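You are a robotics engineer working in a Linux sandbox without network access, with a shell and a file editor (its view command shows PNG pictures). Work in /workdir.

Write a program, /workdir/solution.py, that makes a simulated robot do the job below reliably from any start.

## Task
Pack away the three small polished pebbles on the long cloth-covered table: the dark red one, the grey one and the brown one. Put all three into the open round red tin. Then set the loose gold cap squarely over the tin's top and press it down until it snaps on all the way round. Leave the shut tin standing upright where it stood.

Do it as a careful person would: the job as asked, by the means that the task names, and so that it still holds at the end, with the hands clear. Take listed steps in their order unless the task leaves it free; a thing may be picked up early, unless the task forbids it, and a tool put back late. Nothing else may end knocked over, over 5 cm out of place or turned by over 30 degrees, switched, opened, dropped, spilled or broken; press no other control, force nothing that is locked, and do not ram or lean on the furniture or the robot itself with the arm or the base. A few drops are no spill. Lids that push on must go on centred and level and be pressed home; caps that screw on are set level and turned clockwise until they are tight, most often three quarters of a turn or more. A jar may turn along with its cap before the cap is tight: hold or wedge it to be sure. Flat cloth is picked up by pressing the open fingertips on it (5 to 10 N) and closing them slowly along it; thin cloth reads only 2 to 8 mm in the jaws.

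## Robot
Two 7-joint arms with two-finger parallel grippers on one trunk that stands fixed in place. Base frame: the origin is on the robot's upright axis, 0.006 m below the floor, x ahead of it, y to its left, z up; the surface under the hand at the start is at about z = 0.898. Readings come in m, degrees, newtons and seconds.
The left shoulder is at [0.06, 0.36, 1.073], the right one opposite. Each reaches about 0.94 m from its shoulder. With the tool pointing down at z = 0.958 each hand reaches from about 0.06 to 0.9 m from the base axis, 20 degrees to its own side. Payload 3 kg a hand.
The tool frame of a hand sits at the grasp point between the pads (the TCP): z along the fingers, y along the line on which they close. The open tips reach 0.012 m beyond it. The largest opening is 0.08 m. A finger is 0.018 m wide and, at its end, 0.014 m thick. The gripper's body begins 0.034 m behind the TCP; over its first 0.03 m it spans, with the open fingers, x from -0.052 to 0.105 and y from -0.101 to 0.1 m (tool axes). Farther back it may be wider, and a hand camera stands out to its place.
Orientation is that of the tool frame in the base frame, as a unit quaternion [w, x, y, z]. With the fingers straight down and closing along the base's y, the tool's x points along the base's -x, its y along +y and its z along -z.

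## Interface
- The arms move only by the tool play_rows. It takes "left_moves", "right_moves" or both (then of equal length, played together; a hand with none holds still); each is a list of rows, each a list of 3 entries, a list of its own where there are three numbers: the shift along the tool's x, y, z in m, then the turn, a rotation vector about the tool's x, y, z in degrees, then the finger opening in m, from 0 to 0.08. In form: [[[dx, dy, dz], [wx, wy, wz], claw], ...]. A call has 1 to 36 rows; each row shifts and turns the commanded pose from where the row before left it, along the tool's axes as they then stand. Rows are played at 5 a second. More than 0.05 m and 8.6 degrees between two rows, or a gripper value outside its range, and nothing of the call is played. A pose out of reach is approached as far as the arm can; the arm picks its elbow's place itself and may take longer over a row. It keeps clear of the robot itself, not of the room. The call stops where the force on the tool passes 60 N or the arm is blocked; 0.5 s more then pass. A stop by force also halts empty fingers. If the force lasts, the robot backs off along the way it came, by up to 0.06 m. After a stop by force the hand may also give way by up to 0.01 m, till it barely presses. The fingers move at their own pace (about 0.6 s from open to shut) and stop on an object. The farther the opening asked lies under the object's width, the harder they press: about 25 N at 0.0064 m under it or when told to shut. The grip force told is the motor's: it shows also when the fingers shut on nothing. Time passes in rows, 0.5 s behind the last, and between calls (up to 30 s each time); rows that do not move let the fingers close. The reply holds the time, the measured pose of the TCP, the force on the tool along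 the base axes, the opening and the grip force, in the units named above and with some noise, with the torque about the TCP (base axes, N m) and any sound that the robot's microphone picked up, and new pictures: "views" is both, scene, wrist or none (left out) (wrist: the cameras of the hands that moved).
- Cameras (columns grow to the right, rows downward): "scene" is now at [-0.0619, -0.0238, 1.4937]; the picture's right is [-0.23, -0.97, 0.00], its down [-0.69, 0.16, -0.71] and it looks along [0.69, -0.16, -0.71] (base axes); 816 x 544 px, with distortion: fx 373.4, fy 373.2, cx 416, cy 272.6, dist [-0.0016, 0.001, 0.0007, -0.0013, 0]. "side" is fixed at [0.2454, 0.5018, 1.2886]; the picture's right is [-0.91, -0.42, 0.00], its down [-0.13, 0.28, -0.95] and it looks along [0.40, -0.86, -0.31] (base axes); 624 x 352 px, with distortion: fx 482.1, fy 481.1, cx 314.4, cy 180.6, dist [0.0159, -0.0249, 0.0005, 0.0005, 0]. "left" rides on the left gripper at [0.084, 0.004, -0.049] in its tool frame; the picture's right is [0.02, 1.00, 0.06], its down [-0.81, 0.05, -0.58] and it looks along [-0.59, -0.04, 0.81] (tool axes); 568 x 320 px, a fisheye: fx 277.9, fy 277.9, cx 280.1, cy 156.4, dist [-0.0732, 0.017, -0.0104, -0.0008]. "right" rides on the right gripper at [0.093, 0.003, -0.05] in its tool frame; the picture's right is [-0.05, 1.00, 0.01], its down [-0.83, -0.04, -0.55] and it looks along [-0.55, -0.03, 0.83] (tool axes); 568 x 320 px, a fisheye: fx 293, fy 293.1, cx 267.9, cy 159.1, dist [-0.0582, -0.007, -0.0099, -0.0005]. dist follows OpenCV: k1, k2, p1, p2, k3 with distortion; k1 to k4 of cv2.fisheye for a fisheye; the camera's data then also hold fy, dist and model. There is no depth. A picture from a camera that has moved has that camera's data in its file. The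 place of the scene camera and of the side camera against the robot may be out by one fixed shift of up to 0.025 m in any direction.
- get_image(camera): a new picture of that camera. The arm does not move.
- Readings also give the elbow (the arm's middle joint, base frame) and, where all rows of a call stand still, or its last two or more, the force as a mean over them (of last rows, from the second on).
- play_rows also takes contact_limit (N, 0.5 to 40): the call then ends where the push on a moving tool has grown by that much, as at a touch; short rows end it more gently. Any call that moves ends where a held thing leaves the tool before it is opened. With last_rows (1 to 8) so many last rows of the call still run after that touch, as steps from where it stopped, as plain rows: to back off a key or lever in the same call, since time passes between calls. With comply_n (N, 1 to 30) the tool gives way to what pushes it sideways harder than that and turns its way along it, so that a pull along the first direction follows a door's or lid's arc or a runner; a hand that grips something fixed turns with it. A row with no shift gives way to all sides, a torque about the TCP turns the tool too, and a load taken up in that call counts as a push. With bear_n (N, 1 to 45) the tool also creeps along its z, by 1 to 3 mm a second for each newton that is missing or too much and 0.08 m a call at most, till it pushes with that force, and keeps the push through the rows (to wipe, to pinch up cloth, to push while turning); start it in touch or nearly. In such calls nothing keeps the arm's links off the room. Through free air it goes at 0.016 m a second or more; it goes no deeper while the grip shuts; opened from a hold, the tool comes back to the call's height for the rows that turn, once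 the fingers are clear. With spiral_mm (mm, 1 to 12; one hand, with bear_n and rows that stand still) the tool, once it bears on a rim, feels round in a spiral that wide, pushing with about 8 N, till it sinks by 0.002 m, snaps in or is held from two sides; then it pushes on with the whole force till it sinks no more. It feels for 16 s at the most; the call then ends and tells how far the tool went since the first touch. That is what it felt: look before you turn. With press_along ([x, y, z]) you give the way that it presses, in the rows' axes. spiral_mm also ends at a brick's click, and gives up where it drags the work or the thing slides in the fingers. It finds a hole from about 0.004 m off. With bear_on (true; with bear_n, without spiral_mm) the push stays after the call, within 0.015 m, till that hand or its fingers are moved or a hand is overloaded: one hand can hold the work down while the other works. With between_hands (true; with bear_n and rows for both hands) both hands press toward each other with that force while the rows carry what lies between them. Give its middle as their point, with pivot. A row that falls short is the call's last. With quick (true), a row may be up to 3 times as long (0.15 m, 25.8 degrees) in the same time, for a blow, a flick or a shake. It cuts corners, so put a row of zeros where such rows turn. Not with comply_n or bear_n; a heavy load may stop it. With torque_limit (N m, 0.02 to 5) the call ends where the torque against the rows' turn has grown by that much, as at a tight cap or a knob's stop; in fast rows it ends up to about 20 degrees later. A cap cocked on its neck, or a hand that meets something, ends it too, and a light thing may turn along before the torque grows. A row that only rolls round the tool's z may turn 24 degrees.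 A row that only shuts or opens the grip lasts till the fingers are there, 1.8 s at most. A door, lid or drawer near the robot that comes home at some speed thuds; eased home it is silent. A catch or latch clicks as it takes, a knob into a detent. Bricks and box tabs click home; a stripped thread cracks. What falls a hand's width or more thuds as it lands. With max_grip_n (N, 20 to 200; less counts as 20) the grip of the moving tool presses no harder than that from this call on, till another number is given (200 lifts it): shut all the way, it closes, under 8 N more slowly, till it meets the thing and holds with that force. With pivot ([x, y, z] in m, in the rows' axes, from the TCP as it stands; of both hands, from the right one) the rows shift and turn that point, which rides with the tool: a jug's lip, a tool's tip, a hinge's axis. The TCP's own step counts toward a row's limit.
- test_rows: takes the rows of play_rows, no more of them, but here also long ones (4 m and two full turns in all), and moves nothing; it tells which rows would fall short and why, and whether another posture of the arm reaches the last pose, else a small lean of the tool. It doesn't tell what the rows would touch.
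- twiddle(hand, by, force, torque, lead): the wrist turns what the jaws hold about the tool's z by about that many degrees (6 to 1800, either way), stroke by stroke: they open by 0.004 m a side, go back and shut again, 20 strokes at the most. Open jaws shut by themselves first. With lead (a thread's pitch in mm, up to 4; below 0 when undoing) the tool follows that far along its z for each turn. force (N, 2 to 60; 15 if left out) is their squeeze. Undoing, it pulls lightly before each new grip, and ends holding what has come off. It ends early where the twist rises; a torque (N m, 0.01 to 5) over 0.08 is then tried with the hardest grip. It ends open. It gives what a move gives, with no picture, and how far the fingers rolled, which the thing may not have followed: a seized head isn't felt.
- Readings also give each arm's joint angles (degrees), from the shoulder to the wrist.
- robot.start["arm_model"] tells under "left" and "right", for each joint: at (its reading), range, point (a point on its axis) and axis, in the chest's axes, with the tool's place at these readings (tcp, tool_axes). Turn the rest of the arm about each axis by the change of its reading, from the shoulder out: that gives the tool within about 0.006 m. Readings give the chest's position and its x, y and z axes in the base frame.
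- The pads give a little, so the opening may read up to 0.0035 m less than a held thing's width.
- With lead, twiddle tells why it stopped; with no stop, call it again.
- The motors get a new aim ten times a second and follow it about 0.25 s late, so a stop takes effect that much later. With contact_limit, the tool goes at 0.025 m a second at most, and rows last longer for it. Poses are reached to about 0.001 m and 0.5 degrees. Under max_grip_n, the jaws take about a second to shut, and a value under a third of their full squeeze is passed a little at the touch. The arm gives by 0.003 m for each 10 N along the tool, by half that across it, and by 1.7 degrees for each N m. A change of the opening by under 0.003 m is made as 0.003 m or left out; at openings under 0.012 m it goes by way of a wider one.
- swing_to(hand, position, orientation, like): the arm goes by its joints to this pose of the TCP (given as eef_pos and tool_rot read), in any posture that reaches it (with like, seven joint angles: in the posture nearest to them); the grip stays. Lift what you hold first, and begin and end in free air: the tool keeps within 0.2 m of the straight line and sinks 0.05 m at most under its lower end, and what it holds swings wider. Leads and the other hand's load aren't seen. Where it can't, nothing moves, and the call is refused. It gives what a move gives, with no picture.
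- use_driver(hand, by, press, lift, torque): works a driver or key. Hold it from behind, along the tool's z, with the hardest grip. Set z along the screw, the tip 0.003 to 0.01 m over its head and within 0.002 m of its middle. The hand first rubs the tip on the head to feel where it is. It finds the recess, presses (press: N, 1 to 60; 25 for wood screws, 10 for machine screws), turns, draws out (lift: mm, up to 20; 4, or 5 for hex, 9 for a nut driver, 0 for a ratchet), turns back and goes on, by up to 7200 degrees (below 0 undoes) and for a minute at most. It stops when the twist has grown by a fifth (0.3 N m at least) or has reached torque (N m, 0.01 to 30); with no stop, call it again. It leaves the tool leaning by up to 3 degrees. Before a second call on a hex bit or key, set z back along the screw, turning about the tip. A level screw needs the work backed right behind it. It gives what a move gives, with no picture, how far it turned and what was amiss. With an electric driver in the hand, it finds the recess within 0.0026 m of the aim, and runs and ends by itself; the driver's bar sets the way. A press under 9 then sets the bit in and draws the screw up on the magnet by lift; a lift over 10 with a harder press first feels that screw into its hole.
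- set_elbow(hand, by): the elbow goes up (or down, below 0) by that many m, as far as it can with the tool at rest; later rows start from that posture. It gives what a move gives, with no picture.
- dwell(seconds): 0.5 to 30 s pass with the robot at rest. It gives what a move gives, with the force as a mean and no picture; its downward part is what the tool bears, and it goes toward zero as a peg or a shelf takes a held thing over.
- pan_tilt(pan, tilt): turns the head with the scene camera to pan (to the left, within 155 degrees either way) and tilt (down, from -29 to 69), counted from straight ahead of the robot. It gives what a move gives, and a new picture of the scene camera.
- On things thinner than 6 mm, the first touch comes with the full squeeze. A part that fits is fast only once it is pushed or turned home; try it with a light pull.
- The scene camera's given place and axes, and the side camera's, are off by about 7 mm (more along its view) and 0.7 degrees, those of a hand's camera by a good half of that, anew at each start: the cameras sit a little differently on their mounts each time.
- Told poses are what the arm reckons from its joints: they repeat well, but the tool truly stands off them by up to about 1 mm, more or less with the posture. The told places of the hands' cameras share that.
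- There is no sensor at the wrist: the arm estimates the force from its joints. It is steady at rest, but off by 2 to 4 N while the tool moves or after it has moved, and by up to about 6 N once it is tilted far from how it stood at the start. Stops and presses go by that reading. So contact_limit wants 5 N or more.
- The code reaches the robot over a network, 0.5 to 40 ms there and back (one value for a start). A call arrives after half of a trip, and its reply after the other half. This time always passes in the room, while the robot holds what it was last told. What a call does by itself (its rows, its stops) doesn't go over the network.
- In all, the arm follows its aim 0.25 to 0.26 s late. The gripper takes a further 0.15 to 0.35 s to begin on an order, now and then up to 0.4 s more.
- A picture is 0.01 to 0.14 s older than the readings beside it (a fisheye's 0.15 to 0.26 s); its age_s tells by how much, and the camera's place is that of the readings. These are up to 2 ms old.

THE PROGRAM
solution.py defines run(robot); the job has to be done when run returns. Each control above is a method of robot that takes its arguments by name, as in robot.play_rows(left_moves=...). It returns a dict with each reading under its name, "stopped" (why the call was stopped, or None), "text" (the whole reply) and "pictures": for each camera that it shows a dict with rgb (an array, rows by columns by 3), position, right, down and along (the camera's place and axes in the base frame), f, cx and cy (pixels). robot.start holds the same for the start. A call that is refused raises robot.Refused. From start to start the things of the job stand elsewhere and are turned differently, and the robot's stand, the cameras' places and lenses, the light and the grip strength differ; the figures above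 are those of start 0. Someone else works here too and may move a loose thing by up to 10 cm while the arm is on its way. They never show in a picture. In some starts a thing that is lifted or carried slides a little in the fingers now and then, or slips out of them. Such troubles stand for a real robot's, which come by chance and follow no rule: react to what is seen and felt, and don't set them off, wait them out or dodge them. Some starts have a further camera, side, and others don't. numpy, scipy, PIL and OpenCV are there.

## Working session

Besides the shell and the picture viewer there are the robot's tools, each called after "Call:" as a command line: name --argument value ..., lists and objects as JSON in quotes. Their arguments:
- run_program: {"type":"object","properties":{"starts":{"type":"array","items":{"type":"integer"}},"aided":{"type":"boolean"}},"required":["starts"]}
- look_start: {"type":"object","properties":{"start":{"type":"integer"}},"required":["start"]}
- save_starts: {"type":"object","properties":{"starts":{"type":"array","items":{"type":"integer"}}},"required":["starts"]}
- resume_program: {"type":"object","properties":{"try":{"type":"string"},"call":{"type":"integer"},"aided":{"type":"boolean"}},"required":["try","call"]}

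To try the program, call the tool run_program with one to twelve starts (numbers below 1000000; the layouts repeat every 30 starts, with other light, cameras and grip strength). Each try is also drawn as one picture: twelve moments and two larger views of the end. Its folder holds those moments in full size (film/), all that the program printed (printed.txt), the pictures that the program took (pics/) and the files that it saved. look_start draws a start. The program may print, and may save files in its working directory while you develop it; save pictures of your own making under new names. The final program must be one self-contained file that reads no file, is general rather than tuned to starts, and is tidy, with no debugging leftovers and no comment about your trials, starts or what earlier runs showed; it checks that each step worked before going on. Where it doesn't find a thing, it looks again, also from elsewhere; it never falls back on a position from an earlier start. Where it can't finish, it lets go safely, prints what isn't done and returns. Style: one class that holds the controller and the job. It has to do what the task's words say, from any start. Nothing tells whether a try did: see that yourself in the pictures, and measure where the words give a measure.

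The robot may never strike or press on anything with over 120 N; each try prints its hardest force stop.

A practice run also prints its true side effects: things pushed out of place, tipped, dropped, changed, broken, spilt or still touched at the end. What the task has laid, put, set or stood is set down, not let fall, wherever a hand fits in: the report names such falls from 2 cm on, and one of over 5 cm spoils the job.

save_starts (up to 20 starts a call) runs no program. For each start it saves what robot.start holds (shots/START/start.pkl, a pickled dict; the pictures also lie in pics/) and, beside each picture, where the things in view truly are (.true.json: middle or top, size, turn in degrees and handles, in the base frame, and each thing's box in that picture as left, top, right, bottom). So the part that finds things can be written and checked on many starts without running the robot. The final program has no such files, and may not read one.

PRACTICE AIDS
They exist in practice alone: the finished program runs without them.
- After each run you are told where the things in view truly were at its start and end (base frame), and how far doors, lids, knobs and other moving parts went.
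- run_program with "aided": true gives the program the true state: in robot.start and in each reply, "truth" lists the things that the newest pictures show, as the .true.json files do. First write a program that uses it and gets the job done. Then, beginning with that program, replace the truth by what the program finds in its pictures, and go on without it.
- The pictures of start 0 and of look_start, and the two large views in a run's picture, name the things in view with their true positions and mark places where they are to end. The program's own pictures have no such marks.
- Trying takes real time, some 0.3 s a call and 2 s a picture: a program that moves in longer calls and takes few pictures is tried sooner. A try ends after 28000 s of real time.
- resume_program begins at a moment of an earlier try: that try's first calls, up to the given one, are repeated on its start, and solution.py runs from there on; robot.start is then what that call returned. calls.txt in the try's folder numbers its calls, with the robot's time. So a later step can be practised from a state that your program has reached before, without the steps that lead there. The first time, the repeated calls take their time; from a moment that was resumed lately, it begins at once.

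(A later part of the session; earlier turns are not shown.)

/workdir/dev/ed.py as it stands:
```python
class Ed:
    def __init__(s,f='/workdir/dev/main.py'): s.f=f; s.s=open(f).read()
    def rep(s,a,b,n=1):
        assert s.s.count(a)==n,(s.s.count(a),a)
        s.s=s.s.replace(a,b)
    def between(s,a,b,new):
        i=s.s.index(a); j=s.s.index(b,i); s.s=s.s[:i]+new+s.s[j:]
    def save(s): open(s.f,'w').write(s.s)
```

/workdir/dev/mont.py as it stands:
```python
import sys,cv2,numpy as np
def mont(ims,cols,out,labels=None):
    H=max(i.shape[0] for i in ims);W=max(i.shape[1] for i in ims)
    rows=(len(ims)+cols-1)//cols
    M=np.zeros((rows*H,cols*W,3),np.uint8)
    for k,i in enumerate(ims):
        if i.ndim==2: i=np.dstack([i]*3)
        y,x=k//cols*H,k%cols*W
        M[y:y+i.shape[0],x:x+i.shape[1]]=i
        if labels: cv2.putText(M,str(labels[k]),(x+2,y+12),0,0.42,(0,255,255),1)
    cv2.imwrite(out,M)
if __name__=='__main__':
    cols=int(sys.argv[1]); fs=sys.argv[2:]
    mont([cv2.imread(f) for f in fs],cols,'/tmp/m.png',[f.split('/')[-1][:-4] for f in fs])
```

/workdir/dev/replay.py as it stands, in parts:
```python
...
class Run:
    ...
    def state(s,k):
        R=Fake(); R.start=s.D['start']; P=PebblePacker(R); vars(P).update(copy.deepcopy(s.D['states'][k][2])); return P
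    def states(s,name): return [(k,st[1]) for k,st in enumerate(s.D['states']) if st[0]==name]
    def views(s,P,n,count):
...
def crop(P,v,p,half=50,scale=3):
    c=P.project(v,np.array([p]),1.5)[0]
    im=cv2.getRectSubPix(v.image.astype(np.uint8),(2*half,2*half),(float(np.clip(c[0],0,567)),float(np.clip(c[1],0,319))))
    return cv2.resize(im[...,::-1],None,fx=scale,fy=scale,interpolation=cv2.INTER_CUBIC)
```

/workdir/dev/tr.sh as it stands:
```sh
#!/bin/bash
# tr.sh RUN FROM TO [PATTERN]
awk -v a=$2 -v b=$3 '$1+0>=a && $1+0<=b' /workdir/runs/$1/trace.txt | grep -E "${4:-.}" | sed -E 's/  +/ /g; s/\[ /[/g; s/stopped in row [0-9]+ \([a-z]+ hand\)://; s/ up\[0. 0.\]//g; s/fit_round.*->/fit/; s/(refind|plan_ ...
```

Call:
run_program --starts '[31,33,35,38,39,40,41,42,43,45,46,49]'

```text
start 31: the program ran to its end; ended at 1163 s after 729 calls; force stops 0; side effects: tea tin was pushed out of place; picture: runs/011_start31/film.png
truly, at the start (base frame, m): garnet pebble middle [0.612, -0.132, 1.012], turned 19.0 degrees; tea tin middle [0.689, 0.013, 1.05], turned 29.0 degrees; quartz pebble middle [0.453, -0.251, 1.011], turned -84.0 degrees; jasper pebble middle [0.53, 0.184, 1.012], turned -68.0 degrees; letter middle [0.771, 0.174, 1.003], its own corners [[0.693, 0.07, 1.003], [0.826, 0.056, 1.003], [0.849, 0.279, 1.003], [0.716, 0.293, 1.003]], 100% lying open; wall switch craft lamp rocker middle [0.929, 0.287, 1.387], turned to 5.0 degrees (shut -5.0, open 5.0); wall switch living lamp rocker middle [0.932, 0.321, 1.387], turned to 5.0 degrees (shut -5.0, open 5.0); key ring middle [0.669, 0.443, 1.044], turned 53.0 degrees; book middle [0.631, 0.468, 1.024], turned 25.0 degrees; lid middle [0.68, -0.27, 1.012], turned -9.0 degrees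; book middle [0.685, 0.471, 1.036], turned 18.0 degrees; copper round bell middle [0.9, 0.416, 1.441], turned to -0.0 degrees (shut -14.0, open 14.0); wrapped bundle middle [0.891, 0.207, 1.021], turned -9.0 degrees; floor heating thermostat minus button middle [0.933, 0.401, 1.354], slid to -0.0 (shut 0.0, open 0.003); book middle [0.655, 0.462, 1.009], turned 21.0 degrees
truly, at the end (base frame, m): garnet pebble middle [0.542, 0.021, 1.017], turned 138.0 degrees; tea tin middle [0.53, 0.01, 1.05], turned 39.0 degrees; quartz pebble middle [0.533, -0.007, 1.016], turned -17.0 degrees; jasper pebble middle [0.521, 0.021, 1.018], turned 80.0 degrees; book middle [0.631, 0.468, 1.024], turned 25.0 degrees; key ring middle [0.67, 0.444, 1.044], turned 53.0 degrees; lid middle [0.53, 0.01, 1.091], turned -1.0 degrees; book middle [0.655, 0.462, 1.009], turned 21.0 degrees; book middle [0.685, 0.471, 1.036], turned 18.0 degrees
truly, parts that move: wall switch craft lamp rocker turns from -5 (shut) to 5 (open) degrees: 5 at the start, 5 to 5 on the way, 5 at the end; wall switch living lamp rocker turns from -5 (shut) to 5 (open) degrees: 5 at the start, 5 to 5 on the way, 5 at the end; copper round bell turns from -14 (shut) to 14 (open) degrees: -0 at the start, -0 to -0 on the way, -0 at the end; floor heating thermostat minus button slides from 0 (shut) to 3 (open) mm: -0 at the start, -0 to -0 on the way, -0 at the end; floor heating thermostat power button slides from 0 (shut) to 3 (open) mm: -0 at the start, -0 to -0 on the way, -0 at the end; sewing machine presser foot lever slides from 0 (shut) to 15 (open) mm: 0 at the start, 0 to 0 on the way, 0 at the end; air conditioning thermostat plus button slides from 0 (shut) to 3 (open) mm: -0 at the start, -0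 to -0 on the way, -0 at the end; air conditioning thermostat minus button slides from 0 (shut) to 3 (open) mm: -0 at the start, -0 to -0 on the way, -0 at the end
Setback: the cap is not to be seen under the hand
Setback: the cap is no longer to be seen where it was
Setback: the cap is not to be seen under the hand
Setback: the cap is no longer to be seen where it was
Setback: the cap is no longer to be seen where it was
Setback: the cap is not to be seen under the hand
Setback: the hand did not get where it was sent
Setback: the cap is not to be seen under the hand
Setback: the tin is no longer to be seen where it was
Setback: the hand did not get where it was sent
Setback: the tin is no longer to be seen where it was
Setback: the tin is no longer to be seen where it was
Not done: 0 pebbles are not packed, and the tin is not known to be shut.
cpu 107 s, robot 1163 s, 729 calls

start 33: the program ran to its end; ended at 366 s after 210 calls; force stops 0; side effects: none; picture: runs/011_start33/film.png
truly, at the start (base frame, m): garnet pebble middle [0.626, -0.179, 0.882], turned 118.0 degrees; tea tin middle [0.581, 0.106, 0.912], turned 134.0 degrees; quartz pebble middle [0.674, 0.219, 0.881], turned -145.0 degrees; jasper pebble middle [0.634, 0.19, 0.882], turned 158.0 degrees; wall switch craft lamp rocker middle [0.909, 0.387, 1.212], turned to 5.0 degrees (shut -5.0, open 5.0); lid middle [0.751, -0.135, 0.881], turned 1.0 degrees; wall switch living lamp rocker middle [0.907, 0.416, 1.212], turned to 5.0 degrees (shut -5.0, open 5.0); copper round bell middle [0.866, 0.494, 1.259], turned to -0.0 degrees (shut -14.0, open 14.0); floor heating thermostat plus button middle [0.899, 0.462, 1.183], slid to -0.0 (shut 0.0, open 0.003); floor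 heating thermostat power button middle [0.895, 0.51, 1.183], slid to -0.0 (shut 0.0, open 0.003); charging pad middle [0.867, -0.267, 0.88], turned 5.0 degrees; air conditioning thermostat plus button middle [0.891, 0.552, 1.173], slid to -0.0 (shut 0.0, open 0.003); sewing machine presser foot lever middle [0.812, -0.51, 0.99], slid to 0.0 (shut 0.0, open 0.014); sewing machine start button middle [0.792, -0.545, 1.033], slid to -0.0 (shut 0.0, open 0.003); key ring middle [0.706, 0.479, 0.908], turned 36.0 degrees; letter middle [0.788, 0.267, 0.874], its own corners [[0.735, 0.165, 0.874], [0.851, 0.172, 0.874], [0.841, 0.368, 0.874], [0.724, 0.362, 0.874]], 100% lying open
truly, at the end (base frame, m): garnet pebble middle [0.571, 0.096, 0.888], turned -144.0 degrees; tea tin middle [0.579, 0.107, 0.912], turned 134.0 degrees; quartz pebble middle [0.569, 0.116, 0.885], turned 10.0 degrees; jasper pebble middle [0.59, 0.108, 0.886], turned 7.0 degrees; lid middle [0.579, 0.107, 0.946], turned -2.0 degrees; stiff felt patch middle [0.562, -0.548, 0.876], turned -35.0 degrees; key ring middle [0.706, 0.479, 0.908], turned 36.0 degrees; book middle [0.685, 0.509, 0.891], turned 8.0 degrees
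truly, parts that move: wall switch craft lamp rocker turns from -5 (shut) to 5 (open) degrees: 5 at the start, 5 to 5 on the way, 5 at the end; wall switch living lamp rocker turns from -5 (shut) to 5 (open) degrees: 5 at the start, 5 to 5 on the way, 5 at the end; copper round bell turns from -14 (shut) to 14 (open) degrees: -0 at the start, -0 to -0 on the way, -0 at the end; floor heating thermostat plus button slides from 0 (shut) to 3 (open) mm: -0 at the start, -0 to -0 on the way, -0 at the end; floor heating thermostat power button slides from 0 (shut) to 3 (open) mm: -0 at the start, -0 to -0 on the way, -0 at the end; air conditioning thermostat plus button slides from 0 (shut) to 3 (open) mm: -0 at the start, -0 to -0 on the way, -0 at the end; sewing machine presser foot lever slides from 0 (shut) to 14 (open) mm: 0 at the start, 0 to 0 on the way, 0 at the end; sewing machine start button slides from 0 (shut) to 3 (open) mm: -0 at the start, -0 to -0 on the way, -0 at the end
The three pebbles are in the tin and its cap has snapped on.
cpu 33 s, robot 366 s, 210 calls

start 35: the program ran to its end; ended at 376 s after 216 calls; force stops 0; side effects: none; picture: runs/011_start35/film.png
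truly, at the start (base frame, m): garnet pebble middle [0.66, -0.25, 0.879], turned 133.0 degrees; tea tin middle [0.647, -0.031, 0.911], turned 56.0 degrees; quartz pebble middle [0.568, 0.035, 0.878], turned 13.0 degrees; jasper pebble middle [0.693, 0.278, 0.878], turned -148.0 degrees; sewing machine start button middle [0.691, -0.562, 1.027], slid to -0.0 (shut 0.0, open 0.003); sewing machine presser foot lever middle [0.716, -0.531, 0.984], slid to 0.0 (shut 0.0, open 0.013); sewing machine needle bar middle [0.723, -0.565, 0.985], slid to 0.0 (shut 0.0, open 0.018); wall switch craft lamp rocker middle [0.944, 0.327, 1.203], turned to 5.0 degrees (shut -5.0, open 5.0); wall switch living lamp rocker middle [0.946, 0.356, 1.203], turned to 5.0 degrees (shut -5.0, open 5.0); key ring middle [0.694, 0.513, 0.905], turned -42.0 degrees; stiff felt patch middle [0.544, -0.543, 0.872], turned -25.0 degrees; charging pad plug middle [0.896, -0.447, 0.99], turned -94.0 degrees; book middle [0.716, 0.497, 0.898], turned -77.0 degrees; lid middle [0.713, -0.154, 0.878], turned -3.0 degrees; letter middle [0.808, 0.228, 0.871], its own corners [[0.741, 0.138, 0.87], [0.856, 0.126, 0.87], [0.875, 0.319, 0.87], [0.76, 0.33, 0.87]], 100% lying open; charging pad middle [0.805, -0.303, 0.877], turned -4.0 degrees
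truly, at the end (base frame, m): garnet pebble middle [0.651, -0.016, 0.882], turned 51.0 degrees; tea tin middle [0.645, -0.03, 0.911], turned 55.0 degrees; quartz pebble middle [0.634, -0.033, 0.882], turned -105.0 degrees; jasper pebble middle [0.658, -0.036, 0.885], turned -143.0 degrees; stiff felt patch middle [0.544, -0.543, 0.872], turned -25.0 degrees; stiff felt patch middle [0.489, -0.62, 0.872], turned 54.0 degrees; sewing machine presser foot lever middle [0.716, -0.531, 0.984], slid to 0.0 (shut 0.0, open 0.013); sewing machine needle bar middle [0.723, -0.565, 0.985], slid to 0.0 (shut 0.0, open 0.018)
truly, parts that move: sewing machine start button slides from 0 (shut) to 3 (open) mm: -0 at the start, -0 to -0 on the way, -0 at the end; sewing machine presser foot lever slides from 0 (shut) to 13 (open) mm: 0 at the start, 0 to 0 on the way, 0 at the end; sewing machine needle bar slides from 0 (shut) to 18 (open) mm: 0 at the start, 0 to 0 on the way, 0 at the end; wall switch craft lamp rocker turns from -5 (shut) to 5 (open) degrees: 5 at the start, 5 to 5 on the way, 5 at the end; wall switch living lamp rocker turns from -5 (shut) to 5 (open) degrees: 5 at the start, 5 to 5 on the way, 5 at the end
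The three pebbles are in the tin and its cap has snapped on.
cpu 33 s, robot 376 s, 216 calls

start 38: the program ran to its end; ended at 364 s after 216 calls; force stops 0; side effects: none; picture: runs/011_start38/film.png
truly, at the start (base frame, m): garnet pebble middle [0.624, -0.077, 0.901], turned 12.0 degrees; tea tin middle [0.507, 0.113, 0.932], turned -158.0 degrees; quartz pebble middle [0.579, 0.054, 0.9], turned 70.0 degrees; jasper pebble middle [0.743, 0.068, 0.901], turned -119.0 degrees; letter middle [0.737, 0.295, 0.892], its own corners [[0.679, 0.195, 0.892], [0.797, 0.196, 0.892], [0.794, 0.394, 0.892], [0.677, 0.393, 0.892]], 100% lying open; book middle [0.597, 0.556, 0.92], turned -87.0 degrees; key ring middle [0.578, 0.576, 0.927], turned -52.0 degrees; wall switch craft lamp rocker middle [0.864, 0.41, 1.232], turned to 5.0 degrees (shut -5.0, open 5.0); wall switch living lamp rocker middle [0.863, 0.44, 1.232], turned to 5.0 degrees (shut -5.0, open 5.0); book middle [0.597, 0.582, 0.897], turned -84.0 degrees; copper round bell middle [0.825, 0.52, 1.279], turned to -0.0 degrees (shut -14.0, open 14.0); floor heating thermostat plus button middle [0.857, 0.486, 1.202], slid to -0.0 (shut 0.0, open 0.003); lid middle [0.697, -0.087, 0.9], turned 8.0 degrees; book middle [0.608, 0.6, 0.909], turned -80.0 degrees; floor heating thermostat minus button middle [0.856, 0.51, 1.202], slid to -0.0 (shut 0.0, open 0.003)
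truly, at the end (base frame, m): garnet pebble middle [0.521, 0.105, 0.904], turned 89.0 degrees; tea tin middle [0.511, 0.112, 0.932], turned -159.0 degrees; quartz pebble middle [0.498, 0.112, 0.904], turned 99.0 degrees; jasper pebble middle [0.514, 0.126, 0.909], turned 166.0 degrees; lid middle [0.511, 0.112, 0.968], turned 7.0 degrees; stiff felt patch middle [0.551, -0.521, 0.894], turned -20.0 degrees; key ring middle [0.578, 0.576, 0.927], turned -52.0 degrees; book middle [0.597, 0.556, 0.92], turned -87.0 degrees; sewing machine presser foot lever middle [0.728, -0.487, 1.009], slid to 0.0 (shut 0.0, open 0.014); book middle [0.597, 0.582, 0.897], turned -84.0 degrees; sewing machine needle bar middle [0.739, -0.521, 1.01], slid to 0.0 (shut 0.0, open 0.019); book middle [0.608, 0.6, 0.909], turned -80.0 degrees
truly, parts that move: wall switch craft lamp rocker turns from -5 (shut) to 5 (open) degrees: 5 at the start, 5 to 5 on the way, 5 at the end; wall switch living lamp rocker turns from -5 (shut) to 5 (open) degrees: 5 at the start, 5 to 5 on the way, 5 at the end; copper round bell turns from -14 (shut) to 14 (open) degrees: -0 at the start, -0 to -0 on the way, -0 at the end; floor heating thermostat plus button slides from 0 (shut) to 3 (open) mm: -0 at the start, -0 to -0 on the way, -0 at the end; floor heating thermostat minus button slides from 0 (shut) to 3 (open) mm: -0 at the start, -0 to -0 on the way, -0 at the end; sewing machine start button slides from 0 (shut) to 3 (open) mm: -0 at the start, -0 to -0 on the way, -0 at the end; sewing machine presser foot lever slides from 0 (shut) to 14 (open) mm: 0 at the start, 0 to 0 on the way, 0 at the end; sewing machine needle bar slides from 0 (shut) to 19 (open) mm: 0 at the start, 0 to 0 on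 the way, 0 at the end
The three pebbles are in the tin and its cap has snapped on.
cpu 33 s, robot 364 s, 216 calls

start 39: the program ran to its end; ended at 362 s after 209 calls; force stops 0; side effects: none; picture: runs/011_start39/film.png
truly, at the start (base frame, m): garnet pebble middle [0.819, -0.143, 0.909], turned -175.0 degrees; tea tin middle [0.625, -0.229, 0.938], turned -5.0 degrees; quartz pebble middle [0.567, -0.031, 0.908], turned -17.0 degrees; jasper pebble middle [0.672, 0.138, 0.908], turned 21.0 degrees; sewing machine start button middle [0.68, -0.648, 1.063], slid to -0.0 (shut 0.0, open 0.003); lid middle [0.723, -0.232, 0.907], turned -2.0 degrees; sewing machine presser foot lever middle [0.706, -0.616, 1.018], slid to 0.0 (shut 0.0, open 0.014); stiff felt patch middle [0.544, -0.637, 0.902], turned 15.0 degrees; sewing machine needle bar middle [0.713, -0.652, 1.019], slid to 0.0 (shut 0.0, open 0.019); charging pad middle [0.8, -0.38, 0.906], turned -4.0 degrees
truly, at the end (base frame, m): garnet pebble middle [0.631, -0.241, 0.913], turned -148.0 degrees; tea tin middle [0.626, -0.23, 0.938], turned -5.0 degrees; quartz pebble middle [0.615, -0.229, 0.912], turned -11.0 degrees; jasper pebble middle [0.631, -0.219, 0.919], turned 120.0 degrees; lid middle [0.626, -0.23, 0.971], turned 0.0 degrees; key ring middle [0.721, 0.394, 0.936], turned 16.0 degrees; book middle [0.712, 0.43, 0.918], turned -12.0 degrees
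truly, parts that move: sewing machine start button slides from 0 (shut) to 3 (open) mm: -0 at the start, -0 to -0 on the way, -0 at the end; sewing machine presser foot lever slides from 0 (shut) to 14 (open) mm: 0 at the start, 0 to 0 on the way, 0 at the end; sewing machine needle bar slides from 0 (shut) to 19 (open) mm: 0 at the start, 0 to 0 on the way, 0 at the end; copper round bell turns from -14 (shut) to 14 (open) degrees: -0 at the start, -0 to -0 on the way, -0 at the end; air conditioning thermostat plus button slides from 0 (shut) to 3 (open) mm: -0 at the start, -0 to -0 on the way, -0 at the end
The three pebbles are in the tin and its cap has snapped on.
cpu 34 s, robot 362 s, 209 calls

start 40: the program ran to its end; ended at 356 s after 207 calls; force stops 0; side effects: none; picture: runs/011_start40/film.png
truly, at the start (base frame, m): garnet pebble middle [0.618, -0.097, 0.985], turned -70.0 degrees; tea tin middle [0.547, -0.183, 1.02], turned -158.0 degrees; quartz pebble middle [0.486, 0.3, 0.984], turned 118.0 degrees; jasper pebble middle [0.624, 0.134, 0.985], turned 179.0 degrees; letter middle [0.721, 0.326, 0.975], its own corners [[0.665, 0.212, 0.975], [0.795, 0.223, 0.975], [0.776, 0.44, 0.975], [0.647, 0.43, 0.975]], 100% lying open; lid middle [0.709, -0.103, 0.984], turned 10.0 degrees
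truly, at the end (base frame, m): garnet pebble middle [0.551, -0.197, 0.986], turned -14.0 degrees; tea tin middle [0.547, -0.182, 1.02], turned -157.0 degrees; quartz pebble middle [0.558, -0.176, 0.989], turned 33.0 degrees; jasper pebble middle [0.533, -0.172, 0.991], turned -127.0 degrees; lid middle [0.547, -0.182, 1.061], turned 8.0 degrees; key ring middle [0.599, 0.56, 1.012], turned 1.0 degrees; stiff felt patch middle [0.554, -0.569, 0.977], turned 39.0 degrees; book middle [0.629, 0.565, 1.005], turned -34.0 degrees; book middle [0.607, 0.579, 0.981], turned -31.0 degrees; book middle [0.598, 0.602, 0.994], turned -27.0 degrees
truly, parts that move: wall switch craft lamp rocker turns from -5 (shut) to 5 (open) degrees: 5 at the start, 5 to 5 on the way, 5 at the end; wall switch living lamp rocker turns from -5 (shut) to 5 (open) degrees: 5 at the start, 5 to 5 on the way, 5 at the end; sewing machine presser foot lever slides from 0 (shut) to 15 (open) mm: 0 at the start, 0 to 0 on the way, 0 at the end; sewing machine start button slides from 0 (shut) to 3 (open) mm: -0 at the start, -0 to -0 on the way, -0 at the end; sewing machine needle bar slides from 0 (shut) to 21 (open) mm: 0 at the start, 0 to 0 on the way, 0 at the end
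The three pebbles are in the tin and its cap has snapped on.
cpu 33 s, robot 356 s, 207 calls

start 41: the program ran to its end; ended at 601 s after 342 calls; force stops 0; side effects: none; picture: runs/011_start41/film.png
truly, at the start (base frame, m): garnet pebble middle [0.609, -0.11, 0.985], turned -70.0 degrees; tea tin middle [0.583, -0.226, 1.018], turned -80.0 degrees; quartz pebble middle [0.751, 0.053, 0.984], turned -22.0 degrees; jasper pebble middle [0.457, -0.031, 0.984], turned 175.0 degrees
truly, at the end (base frame, m): garnet pebble middle [0.573, -0.24, 0.989], turned -43.0 degrees; tea tin middle [0.583, -0.226, 1.018], turned -80.0 degrees; quartz pebble middle [0.579, -0.214, 0.988], turned -21.0 degrees; jasper pebble middle [0.597, -0.233, 0.991], turned -105.0 degrees; lid middle [0.583, -0.226, 1.055], turned 3.0 degrees; stiff felt patch middle [0.529, -0.6, 0.977], turned -2.0 degrees; key ring middle [0.597, 0.617, 1.012], turned 4.0 degrees; sewing machine start button middle [0.717, -0.607, 1.152], slid to -0.0 (shut 0.0, open 0.003)
truly, parts that move: wall switch craft lamp rocker turns from -5 (shut) to 5 (open) degrees: 5 at the start, 5 to 5 on the way, 5 at the end; wall switch living lamp rocker turns from -5 (shut) to 5 (open) degrees: 5 at the start, 5 to 5 on the way, 5 at the end; floor heating thermostat plus button slides from 0 (shut) to 3 (open) mm: -0 at the start, -0 to -0 on the way, -0 at the end; floor heating thermostat minus button slides from 0 (shut) to 3 (open) mm: -0 at the start, -0 to -0 on the way, -0 at the end; sewing machine presser foot lever slides from 0 (shut) to 15 (open) mm: 0 at the start, 0 to 0 on the way, 0 at the end; sewing machine start button slides from 0 (shut) to 3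 (open) mm: -0 at the start, -0 to -0 on the way, -0 at the end; sewing machine needle bar slides from 0 (shut) to 21 (open) mm: 0 at the start, 0 to 0 on the way, 0 at the end
Setback: not all of the pebbles were found
Setback: the red or brown pebble is not to be seen under the hand
Setback: not all of the pebbles were found
Setback: not all of the pebbles were found
The three pebbles are in the tin and its cap has snapped on.
cpu 65 s, robot 601 s, 342 calls

start 42: the program ran to its end; ended at 799 s after 500 calls; force stops 0; side effects: tea tin was pushed out of place; picture: runs/011_start42/film.png
truly, at the start (base frame, m): garnet pebble middle [0.582, -0.221, 1.03], turned 54.0 degrees; tea tin middle [0.667, 0.068, 1.067], turned -95.0 degrees; quartz pebble middle [0.756, 0.243, 1.029], turned 113.0 degrees; jasper pebble middle [0.727, 0.404, 1.03], turned 126.0 degrees; letter middle [0.848, 0.275, 1.02], its own corners [[0.773, 0.167, 1.02], [0.907, 0.158, 1.02], [0.923, 0.383, 1.02], [0.79, 0.392, 1.02]], 100% lying open
truly, at the end (base frame, m): garnet pebble middle [0.695, 0.019, 1.034], turned -135.0 degrees; tea tin middle [0.681, 0.019, 1.067], turned -103.0 degrees; jasper pebble middle [0.666, 0.015, 1.036], turned 128.0 degrees; stiff felt patch middle [0.506, -0.631, 1.022], turned 2.0 degrees
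truly, parts that move: wall switch craft lamp rocker turns from -5 (shut) to 5 (open) degrees: 5 at the start, 5 to 5 on the way, 5 at the end; sewing machine presser foot lever slides from 0 (shut) to 16 (open) mm: 0 at the start, 0 to 0 on the way, 0 at the end
Setback: the cap does not go over the tin's rim
Setback: the tin is no longer to be seen where it was
Setback: the tin is no longer to be seen where it was
The three pebbles are in the tin and its cap has snapped on.
cpu 61 s, robot 799 s, 500 calls

start 43: the program ran to its end; ended at 453 s after 251 calls; force stops 0; side effects: none; picture: runs/011_start43/film.png
truly, at the start (base frame, m): garnet pebble middle [0.673, -0.382, 1.02], turned 126.0 degrees; tea tin middle [0.774, -0.024, 1.053], turned -79.0 degrees; quartz pebble middle [0.628, -0.11, 1.019], turned 29.0 degrees; jasper pebble middle [0.678, -0.016, 1.019], turned 39.0 degrees; lid middle [0.721, -0.238, 1.018], turned -10.0 degrees
truly, at the end (base frame, m): garnet pebble middle [0.774, -0.01, 1.024], turned 12.0 degrees; tea tin middle [0.774, -0.024, 1.053], turned -80.0 degrees; quartz pebble middle [0.764, -0.032, 1.023], turned -46.0 degrees; jasper pebble middle [0.788, -0.03, 1.024], turned 2.0 degrees; key ring middle [0.712, 0.458, 1.049], turned -20.0 degrees
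truly, parts that move: wall switch craft lamp rocker turns from -5 (shut) to 5 (open) degrees: 5 at the start, 5 to 5 on the way, 5 at the end; wall switch living lamp rocker turns from -5 (shut) to 5 (open) degrees: 5 at the start, 5 to 5 on the way, 5 at the end; sewing machine presser foot lever slides from 0 (shut) to 15 (open) mm: 0 at the start, 0 to 0 on the way, 0 at the end; sewing machine start button slides from 0 (shut) to 3 (open) mm: -0 at the start, -0 to -0 on the way, -0 at the end; sewing machine needle bar slides from 0 (shut) to 21 (open) mm: 0 at the start, 0 to 0 on the way, 0 at the end
The three pebbles are in the tin and its cap has snapped on.
cpu 33 s, robot 454 s, 251 calls

start 45: the program ran to its end; ended at 359 s after 209 calls; force stops 0; side effects: none; picture: runs/011_start45/film.png
truly, at the start (base frame, m): garnet pebble middle [0.812, -0.231, 0.982], turned -123.0 degrees; tea tin middle [0.553, -0.318, 1.016], turned -152.0 degrees; quartz pebble middle [0.723, -0.196, 0.981], turned -175.0 degrees; jasper pebble middle [0.53, -0.124, 0.982], turned 33.0 degrees; sewing machine start button middle [0.633, -0.722, 1.147], slid to -0.0 (shut 0.0, open 0.003)
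truly, at the end (base frame, m): garnet pebble middle [0.567, -0.313, 0.984], turned 62.0 degrees; tea tin middle [0.553, -0.319, 1.016], turned -152.0 degrees; quartz pebble middle [0.543, -0.307, 0.985], turned -139.0 degrees; jasper pebble middle [0.549, -0.334, 0.986], turned 10.0 degrees; lid middle [0.553, -0.319, 1.055], turned 0.0 degrees; key ring middle [0.728, 0.395, 1.01], turned 19.0 degrees; stiff felt patch middle [0.367, -0.671, 0.975], turned -47.0 degrees; book middle [0.715, 0.433, 0.992], turned -9.0 degrees
truly, parts that move: sewing machine start button slides from 0 (shut) to 3 (open) mm: -0 at the start, -0 to -0 on the way, -0 at the end; wall switch craft lamp rocker turns from -5 (shut) to 5 (open) degrees: 5 at the start, 5 to 5 on the way, 5 at the end; wall switch living lamp rocker turns from -5 (shut) to 5 (open) degrees: 5 at the start, 5 to 5 on the way, 5 at the end; floor heating thermostat plus button slides from 0 (shut) to 3 (open) mm: -0 at the start, -0 to -0 on the way, -0 at the end; floor heating thermostat minus button slides from 0 (shut) to 3 (open) mm: -0 at the start, -0 to -0 on the way, -0 at the end; copper round bell turns from -14 (shut) to 14 (open) degrees: -0 at the start, -0 to -0 on the way, -0 at the end; sewing machine presser foot lever slides from 0 (shut) to 15 (open) mm: 0 at the start, 0 to 0 on the way, 0 at the end; sewing machine needle bar slides from 0 (shut) to 20 (open) mm: 0 at the start, 0 to 0 on the way, 0 at the end
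The three pebbles are in the tin and its cap has snapped on.
cpu 33 s, robot 359 s, 209 calls

start 46: the program ran to its end; ended at 354 s after 205 calls; force stops 0; side effects: none; picture: runs/011_start46/film.png
truly, at the start (base frame, m): garnet pebble middle [0.697, -0.198, 0.912], turned -175.0 degrees; tea tin middle [0.601, -0.181, 0.945], turned 28.0 degrees; quartz pebble middle [0.853, 0.001, 0.911], turned 152.0 degrees; jasper pebble middle [0.83, 0.136, 0.912], turned 24.0 degrees; sewing machine start button middle [0.753, -0.551, 1.066], slid to -0.0 (shut 0.0, open 0.003); sewing machine presser foot lever middle [0.776, -0.517, 1.022], slid to 0.0 (shut 0.0, open 0.014); stiff felt patch middle [0.515, -0.524, 0.905], turned -36.0 degrees; sewing machine needle bar middle [0.786, -0.552, 1.023], slid to 0.0 (shut 0.0, open 0.019); lid middle [0.739, -0.122, 0.911], turned 4.0 degrees
truly, at the end (base frame, m): garnet pebble middle [0.607, -0.169, 0.916], turned -17.0 degrees; tea tin middle [0.599, -0.183, 0.945], turned 26.0 degrees; quartz pebble middle [0.604, -0.199, 0.918], turned 180.0 degrees; jasper pebble middle [0.585, -0.187, 0.916], turned -79.0 degrees; lid middle [0.599, -0.183, 0.982], turned 3.0 degrees; stiff felt patch middle [0.515, -0.524, 0.905], turned -36.0 degrees
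truly, parts that move: sewing machine start button slides from 0 (shut) to 3 (open) mm: -0 at the start, -0 to -0 on the way, -0 at the end; sewing machine presser foot lever slides from 0 (shut) to 14 (open) mm: 0 at the start, 0 to 0 on the way, 0 at the end; sewing machine needle bar slides from 0 (shut) to 19 (open) mm: 0 at the start, 0 to 0 on the way, 0 at the end; wall switch craft lamp rocker turns from -5 (shut) to 5 (open) degrees: 5 at the start, 5 to 5 on the way, 5 at the end; wall switch living lamp rocker turns from -5 (shut) to 5 (open) degrees: 5 at the start, 5 to 5 on the way, 5 at the end; floor heating thermostat plus button slides from 0 (shut) to 3 (open) mm: -0 at the start, -0 to -0 on the way, -0 at the end
The three pebbles are in the tin and its cap has snapped on.
cpu 32 s, robot 354 s, 205 calls

start 49: the program ran to its end; ended at 398 s after 220 calls; force stops 0; side effects: none; picture: runs/011_start49/film.png
truly, at the start (base frame, m): garnet pebble middle [0.642, 0.003, 0.898], turned 17.0 degrees; tea tin middle [0.801, -0.079, 0.925], turned 150.0 degrees; quartz pebble middle [0.807, 0.069, 0.897], turned 150.0 degrees; jasper pebble middle [0.633, 0.33, 0.897], turned -115.0 degrees; wall switch craft lamp rocker middle [0.858, 0.413, 1.228], turned to 5.0 degrees (shut -5.0, open 5.0); letter middle [0.737, 0.292, 0.89], its own corners [[0.685, 0.19, 0.889], [0.802, 0.198, 0.889], [0.789, 0.394, 0.889], [0.672, 0.387, 0.889]], 100% lying open; floor heating thermostat plus button middle [0.847, 0.488, 1.198], slid to -0.0 (shut 0.0, open 0.003); copper round bell middle [0.813, 0.52, 1.274], turned to -0.0 degrees (shut -14.0, open 14.0); lid middle [0.722, -0.106, 0.896], turned 10.0 degrees; floor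 heating thermostat minus button middle [0.845, 0.512, 1.198], slid to -0.0 (shut 0.0, open 0.003); floor heating thermostat power button middle [0.842, 0.537, 1.198], slid to -0.0 (shut 0.0, open 0.003); wrapped bundle middle [0.837, 0.338, 0.906], turned 1.0 degrees; sewing machine start button middle [0.749, -0.519, 1.048], slid to -0.0 (shut 0.0, open 0.003); key ring middle [0.595, 0.552, 0.923], turned 27.0 degrees; sewing machine presser foot lever middle [0.768, -0.484, 1.005], slid to 0.0 (shut 0.0, open 0.014); air conditioning thermostat plus button middle [0.838, 0.579, 1.188], slid to -0.0 (shut 0.0, open 0.003)
truly, at the end (base frame, m): garnet pebble middle [0.792, -0.081, 0.902], turned 101.0 degrees; tea tin middle [0.802, -0.077, 0.925], turned 149.0 degrees; quartz pebble middle [0.812, -0.081, 0.9], turned -139.0 degrees; jasper pebble middle [0.8, -0.067, 0.908], turned 119.0 degrees; stiff felt patch middle [0.486, -0.503, 0.891], turned -17.0 degrees; key ring middle [0.595, 0.552, 0.923], turned 27.0 degrees; book middle [0.576, 0.585, 0.906], turned -1.0 degrees; book middle [0.618, 0.568, 0.916], turned -8.0 degrees; book middle [0.592, 0.571, 0.894], turned -5.0 degrees
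truly, parts that move: wall switch craft lamp rocker turns from -5 (shut) to 5 (open) degrees: 5 at the start, 5 to 5 on the way, 5 at the end; floor heating thermostat plus button slides from 0 (shut) to 3 (open) mm: -0 at the start, -0 to -0 on the way, -0 at the end; copper round bell turns from -14 (shut) to 14 (open) degrees: -0 at the start, -0 to -0 on the way, -0 at the end; floor heating thermostat minus button slides from 0 (shut) to 3 (open) mm: -0 at the start, -0 to -0 on the way, -0 at the end; floor heating thermostat power button slides from 0 (shut) to 3 (open) mm: -0 at the start, -0 to -0 on the way, -0 at the end; sewing machine start button slides from 0 (shut) to 3 (open) mm: -0 at the start, -0 to -0 on the way, -0 at the end; sewing machine presser foot lever slides from 0 (shut) to 14 (open) mm: 0 at the start, 0 to 0 on the way, 0 at the end; air conditioning thermostat plus button slides from 0 (shut) to 3 (open) mm: -0 at the start, -0 to -0 on the way, -0 at the end
The three pebbles are in the tin and its cap has snapped on.
cpu 32 s, robot 398 s, 220 calls
```

```bash
cd /workdir; dev/tr.sh 011_start42 130 330 'creep.*False|move.*False.*0.005 |sight|slip_over|refind <tin|!|snap' 150 | grep -v '> slip' | head -44; echo; dev/tr.sh 011_start31 130 729 'plan_grasp|refind|! adv|snap|< slip' 110 | head -44
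```

```text
 153 270.4 = refind True <tin [0.6852 0.0631 1.114 ] r35.40 h93.7 24 > TRUE 
 155 271.6 = sight -> None [-0. -0.0002 0.0027 0.2781 -0.0131 -0.9605] TRUE 
 166 293.0 = creep [0.6846 0.0626 1.1136 203.6653 -16.1469] 0.001 -> False at [0.6851 0.0627 1.1198] F[-0.9 1.1 1.3] w0.0742   
 166 293.0 < slip_over -> True 
 179 320.5 = creep [0.6886 0.0632 1.121 -0.4384 0. ] 0.0012 -> False at [0.6873 0.0612 1.1316] F[0.4 1. 0. ] w0.0000   
 183 325.6 = move [0.6875 0.0609 1.1241 -0.4579 0.1164] 0.0015 -> True at [0.6875 0.0608 1.1302] F[-0.2 0.9 11. ] w0.0000 snap
 234 406.4 = refind True <tin [0.6175 0.0448 1.0944] r27.09 h74.1 23 > TRUE 
 236 407.6 = refind True <tin [0.5936 0.0445 1.0933] r26.67 h73.0 29 > TRUE 
 238 408.8 = refind True <tin [0.5693 0.0446 1.0927] r26.46 h72.4 26 > TRUE 
 240 410.0 = refind True <tin [0.5453 0.0458 1.0924] r26.36 h72.1 26 > TRUE 
 240 410.0 ! set_cap RuntimeError("the cap does not go over the tin's rim")
 240 410.0 ! advance RuntimeError("the cap does not go over the tin's rim")
 243 415.6 = move [0.5899 -0.12 1.0406 1.0183 -0.6446] 0.005 -> False at [0.5901 -0.1188 1.1078] F[0.4 0.9 0.3] w0.0752   snap
 243 415.6 = creep [0.5899 -0.12 1.0406 1.0183 -0.6446] -> False at [0.5901 -0.1188 1.1078] F[0.4 0.9 0.3] w0.0752   snap
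 286 481.9 = refind False <tin [0.5453 0.0458 1.0924] r26.36 h72.1 26 > TRUE 
 292 486.5 = refind True <tin [0.5733 -0.0479 1.093 ] r26.59 h72.8 22 > TRUE 
 294 488.7 = refind False <tin [0.5733 -0.0479 1.093 ] r26.59 h72.8 22 > TRUE 
 300 493.4 = refind True <tin [0.559 0.0143 1.0933] r26.72 h73.1 22 > TRUE 
 302 494.6 = refind False <tin [0.559 0.0143 1.0933] r26.72 h73.1 22 > TRUE 
 308 499.2 = refind False <tin [0.559 0.0143 1.0933] r26.72 h73.1 22 > TRUE 
 308 499.2 ! set_cap RuntimeError('the tin is no longer to be seen where it was')
 308 499.2 ! advance RuntimeError('the tin is no longer to be seen where it was')
 311 505.2 = creep [0.5999 -0.1596 1.0452 104.8665 0.1906] -> False at [0.6001 -0.1577 1.1106] F[-1.2 1.2 -1.3] w0.0752   

 135 232.9 = plan_grasp [right,[0.6796 -0.2687 1.0193 1.6735 0. ],0.08,True] 
 139 247.8 = refind True <cap [0.68 -0.2691 1.0218] r37.17 h17.9 up[0.001 0.002] 62 > TRUE 
 143 254.6 = refind True <cap [0.6798 -0.2687 1.0208] r37.16 h17.9 up[0.004 0.003] 71 > TRUE 
 153 270.4 = refind True <tin [0.6894 0.0118 1.0958] r35.16 h93.1 34 > TRUE 
 164 290.5 < slip_over -> True 
 172 304.8 = refind True <cap [0.6888 0.0114 1.1015] r37.13 h17.9 up[-0.011 -0.002] 64 > TRUE 
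 185 324.3 = move [0.6879 0.0108 1.0961 1.7187 0. ] 0.0015 -> True at [0.6879 0.0092 1.1121] F[-2.5 1.4 25.9] 
 214 369.2 = plan_grasp [left,[0.5742 0.5044 1.0258 -1.959 0. ],0.08,True] 
 218 383.4 = refind False <cap [0.5742 0.5044 1.0292] r37.14 h17.9 up[-0.01 -0.053] 35 > TRUE 
 224 388.1 = refind True <cap [0.6302 0.4001 1.0247] r37.15 h17.9 up[-0.067 0.017] 34 > TRUE 
 224 388.1 = plan_grasp [left,[0.6302 0.4001 1.0213 -56.1938 0. ],0.08,True] 
 227 391.8 = refind False <cap [0.6302 0.4001 1.0247] r37.15 h17.9 up[-0.067 0.017] 34 > TRUE 
 233 396.5 = refind True <cap [0.6268 0.4016 1.0243] r37.20 h17.9 up[-0.028 0.049] 23 > TRUE 
 238 403.8 = refind False <cap [0.6268 0.4016 1.0243] r37.20 h17.9 up[-0.028 0.049] 23 > TRUE 
 238 403.8 ! advance RuntimeError('the cap is not to be seen under the hand')
 263 442.4 = plan_grasp [left,[0.6262 0.4096 1.0222 48.1775 0. ],0.08,True] 
 267 456.3 = refind False <cap [0.6262 0.4096 1.0257] r37.21 h17.9 up[-0.013 -0.025] 46 > TRUE 
 273 460.9 = refind False <cap [0.6262 0.4096 1.0257] r37.21 h17.9 up[-0.013 -0.025] 46 > TRUE 
 273 460.9 ! advance RuntimeError('the cap is no longer to be seen where it was')
 298 501.2 = plan_grasp [left,[0.6258 0.4086 1.022 54.168 0. ],0.08,True] 
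 302 515.3 = refind False <cap [0.6258 0.4086 1.0255] r37.35 h18.0 up[-0.047 -0.045] 58 > TRUE 
 308 520.0 = refind True <cap [0.6238 0.406 1.0279] r37.36 h18.0 up[-0.037 0.001] 30 > TRUE 
 312 525.9 = refind False <cap [0.6238 0.406 1.0279] r37.36 h18.0 up[-0.037 0.001] 30 > TRUE 
 312 525.9 ! advance RuntimeError('the cap is not to be seen under the hand')
 337 563.6 = plan_grasp [left,[0.5774 0.5075 1.0237 -1.7346 0. ],0.08,True] 
 341 577.6 = refind False <cap [0.5774 0.5075 1.0272] r37.38 h18.0 up[-0.025 -0.059] 34 > TRUE 
 347 582.3 = refind True <cap [0.6332 0.4017 1.0246] r37.39 h18.0 up[0.025 0.049] 26 > TRUE 
 347 582.3 = plan_grasp [left,[0.6332 0.4017 1.021 -116.8705 0. ],0.08,True] 
 350 587.8 = refind False <cap [0.6332 0.4017 1.0246] r37.39 h18.0 up[0.025 0.049] 26 > TRUE 
 356 592.4 = refind False <cap [0.6332 0.4017 1.0246] r37.39 h18.0 up[0.025 0.049] 26 > TRUE 
 356 592.4 ! advance RuntimeError('the cap is no longer to be seen where it was')
 380 630.9 = plan_grasp [left,[0.6964 0.0125 1.0784 2.383 0. ],0.08,True] 
 384 646.0 = refind False <cap [0.6964 0.0125 1.0819] r37.38 h18.0 up[0.099 -0.008] 59 > TRUE 
 390 650.5 = refind False <cap [0.6964 0.0125 1.0819] r37.38 h18.0 up[0.099 -0.008] 59 > TRUE 
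 390 650.5 ! advance RuntimeError('the cap is no longer to be seen where it was')
 415 689.0 = plan_grasp [left,[0.6281 0.4118 1.0209 -0.2677 0. ],0.08,True] 
 419 703.1 = refind False <cap [0.6281 0.4118 1.0244] r37.35 h18.0 up[0.019 -0.043] 57 > TRUE 
 425 707.9 = refind True <cap [0.6302 0.403 1.0223] r37.61 h18.1 up[-0.07 -0.04] 30 > TRUE 
 429 713.8 = refind False <cap [0.6302 0.403 1.0223] r37.61 h18.1 up[-0.07 -0.04] 30 > TRUE 
 429 713.8 ! advance RuntimeError('the cap is not to be seen under the hand')
 455 753.5 = plan_grasp [left,[0.5757 0.5068 1.0224 -1.7625 0. ],0.08,True] 
 459 767.8 = refind False <cap [0.5757 0.5068 1.0261] r37.66 h18.2 up[-0.017 -0.088] 34 > TRUE 
 460 769.4 ! advance RuntimeError('the hand did not get where it was sent')
 484 805.7 = plan_grasp [left,[0.6972 0.0128 1.0771 2.4322 0. ],0.08,True] 
```

```bash
cd /workdir && cat > /tmp/a.py <<'EOF'
from replay import *
ims=[]
for name,i in(('011_start31',3),('011_start42',3)):
    r=Run(name); k,n=r.states('take_stock')[i]; P=r.state(k); V=r.views(P,n,10); print(n,P.snapped,P.tin.top,P.gain)
    ims+=[crop(P,v,P.tin.top-[0,0,0.01],75,1) for v in V]
    if '31' in name: ims+=[crop(P,v,np.array([0.62,0.43,1.025]),75,1) for v in V]
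r=Run('011_start41'); k,n=r.states('take_stock')[1]; P=r.state(k); V=r.views(P,n,10)
ims+=[crop(P,v,np.array([0.457,-0.031,0.984]),37,2) for v in V]
mont(ims,10,'/tmp/m.png')
EOF
./py /tmp/a.py; grep -A3 take_stock runs/011_start41/trace.txt | grep '^[rg]\[' | cut -c1-150; for r in runs/011_*; do grep -A3 take_stock $r/trace.txt | grep '^[rg]\[' | sed -n 2p | sed -E 's/ +/ /g' | cut -c1-125; done
```

```text
214 True [0.69 0.01 1.1 ] {'left': array([0.03, 0.03, 0.03], dtype=float32), 'right': array([0.03, 0.03, 0.03], dtype=float32)}
215 True [0.69 0.06 1.11] {'left': array([0.03, 0.03, 0.03], dtype=float32), 'right': array([0.03, 0.03, 0.03], dtype=float32)}
r[ 0.607 -0.11 ]1.12 g[0.754 0.053]0.93 r[ 0.752 -0.223]0.40 g[0.516 0.101]0.35 g[0.658 0.389]0.33 g[0.601 0.13 ]0.28 g[ 0.682 -0.362]0.26
r[ 0.607 -0.11 ]1.12 g[0.755 0.053]0.93 r[ 0.752 -0.223]0.43 g[0.516 0.1  ]0.35 g[0.659 0.389]0.31 g[0.601 0.13 ]0.28 g[ 0.682 -0.362]0.25
g[ 0.974 -0.599]0.39 g[0.782 0.197]0.37 g[0.516 0.1  ]0.35 g[0.6   0.131]0.29 g[ 0.682 -0.361]0.28 g[ 0.643 -0.361]0.23 g[0.432 0.425]0.23
r[ 0.455 -0.033]1.27 g[0.78  0.197]0.38 g[0.514 0.1  ]0.33 g[0.654 0.382]0.32 g[0.6   0.134]0.29 g[ 0.641 -0.363]0.27 g[ 0.679 -0.36 ]0.26
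g[0.517 0.101]0.36 g[0.601 0.131]0.27 g[ 0.682 -0.361]0.25 g[0.667 0.497]0.25 g[ 0.643 -0.362]0.22 g[0.433 0.425]0.19 g[0.499 0.566]0.18
r[ 0.753 -0.225]0.39 g[0.516 0.101]0.35 g[ 0.681 -0.36 ]0.30 g[0.6   0.131]0.29 g[0.666 0.498]0.29 g[ 0.98  -0.593]0.29 g[ 0.642 -0.361]0.26
r[ 0.455 -0.033]1.26 g[0.778 0.198]0.46 g[0.514 0.101]0.33 g[0.656 0.382]0.31 g[0.599 0.134]0.28 g[ 0.679 -0.36 ]0.25 g[ 0.641 -0.362]0.24
g[ 1.003 -0.59 ]0.58 r[ 0.753 -0.227]0.38 g[0.517 0.101]0.36 g[0.601 0.13 ]0.28 g[ 0.682 -0.362]0.23 g[ 0.643 -0.362]0.22 g[0.433 0.424]0.22
r[ 0.753 -0.227]0.38 g[0.516 0.101]0.32 g[ 0.682 -0.362]0.30 g[ 0.97  -0.581]0.30 g[0.6   0.131]0.28 g[ 0.642 -0.362]0.27 g[0.432 0.424]0.24
r[ 0.61 -0.134]1.25 r[0.528 0.183]0.96 g[ 0.452 -0.253]0.74 g[0.723 0.507]0.65 g[0.679 0.472]0.64 g[0.681 0.509]0.58 g[0.921 
r[ 0.626 -0.18 ]1.06 g[0.671 0.218]1.06 r[0.633 0.191]1.05 g[0.76 0.524]0.91 g[0.715 0.505]0.53 g[0.723 0.543]0.48 g[0.851 0.
r[ 0.662 -0.249]1.25 r[0.692 0.28 ]1.02 g[0.569 0.036]0.84 g[0.922 0.531]0.63 g[0.733 0.514]0.59 g[0.951 0.577]0.55 g[0.831 0
r[ 0.623 -0.079]1.06 r[0.742 0.068]0.93 g[0.58 0.054]0.87 r[0.814 0.609]0.41 g[0.756 0.413]0.34 g[0.693 0.483]0.29 g[ 0.896 -
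r[0.673 0.137]1.13 r[ 0.819 -0.142]1.10 g[ 0.568 -0.032]1.00 g[0.752 0.451]0.41 g[0.671 0.041]0.38 g[0.589 0.025]0.36 g[ 0.67
r[ 0.615 -0.096]1.00 r[0.622 0.135]0.98 g[0.483 0.301]0.87 g[0.654 0.585]0.46 g[0.649 0.416]0.37 g[0.521 0.124]0.34 r[0.409 0
r[ 0.607 -0.11 ]1.12 g[0.755 0.053]0.93 r[ 0.752 -0.223]0.43 g[0.516 0.1 ]0.35 g[0.659 0.389]0.31 g[0.601 0.13 ]0.28 g[ 0.682
r[ 0.582 -0.222]1.06 r[0.727 0.405]0.97 g[0.759 0.241]0.89 g[0.771 0.607]0.60 g[0.703 0.128]0.36 g[0.879 0.432]0.35 g[0.612 0
r[ 0.678 -0.017]1.13 r[ 0.674 -0.384]0.93 g[ 0.627 -0.111]0.70 g[1.001 0.563]0.64 g[0.771 0.461]0.60 g[0.724 0.49 ]0.50 g[0.8
r[ 0.53 -0.125]1.35 g[ 0.722 -0.194]1.16 r[ 0.811 -0.228]1.01 g[ 0.948 -0.43 ]0.90 g[0.753 0.45 ]0.52 g[ 0.936 -0.375]0.47 g[
r[ 0.698 -0.197]1.42 r[0.83 0.136]1.08 g[0.854 0.001]1.03 r[0.745 0.483]0.48 g[0.735 0.501]0.43 g[0.74 0.539]0.39 g[0.69 0.13
r[0.641 0.002]1.18 g[0.807 0.069]0.89 r[0.633 0.33 ]0.89 g[0.648 0.59 ]0.45 g[0.612 0.613]0.40 g[0.553 0.114]0.29 g[0.677 0.4
```

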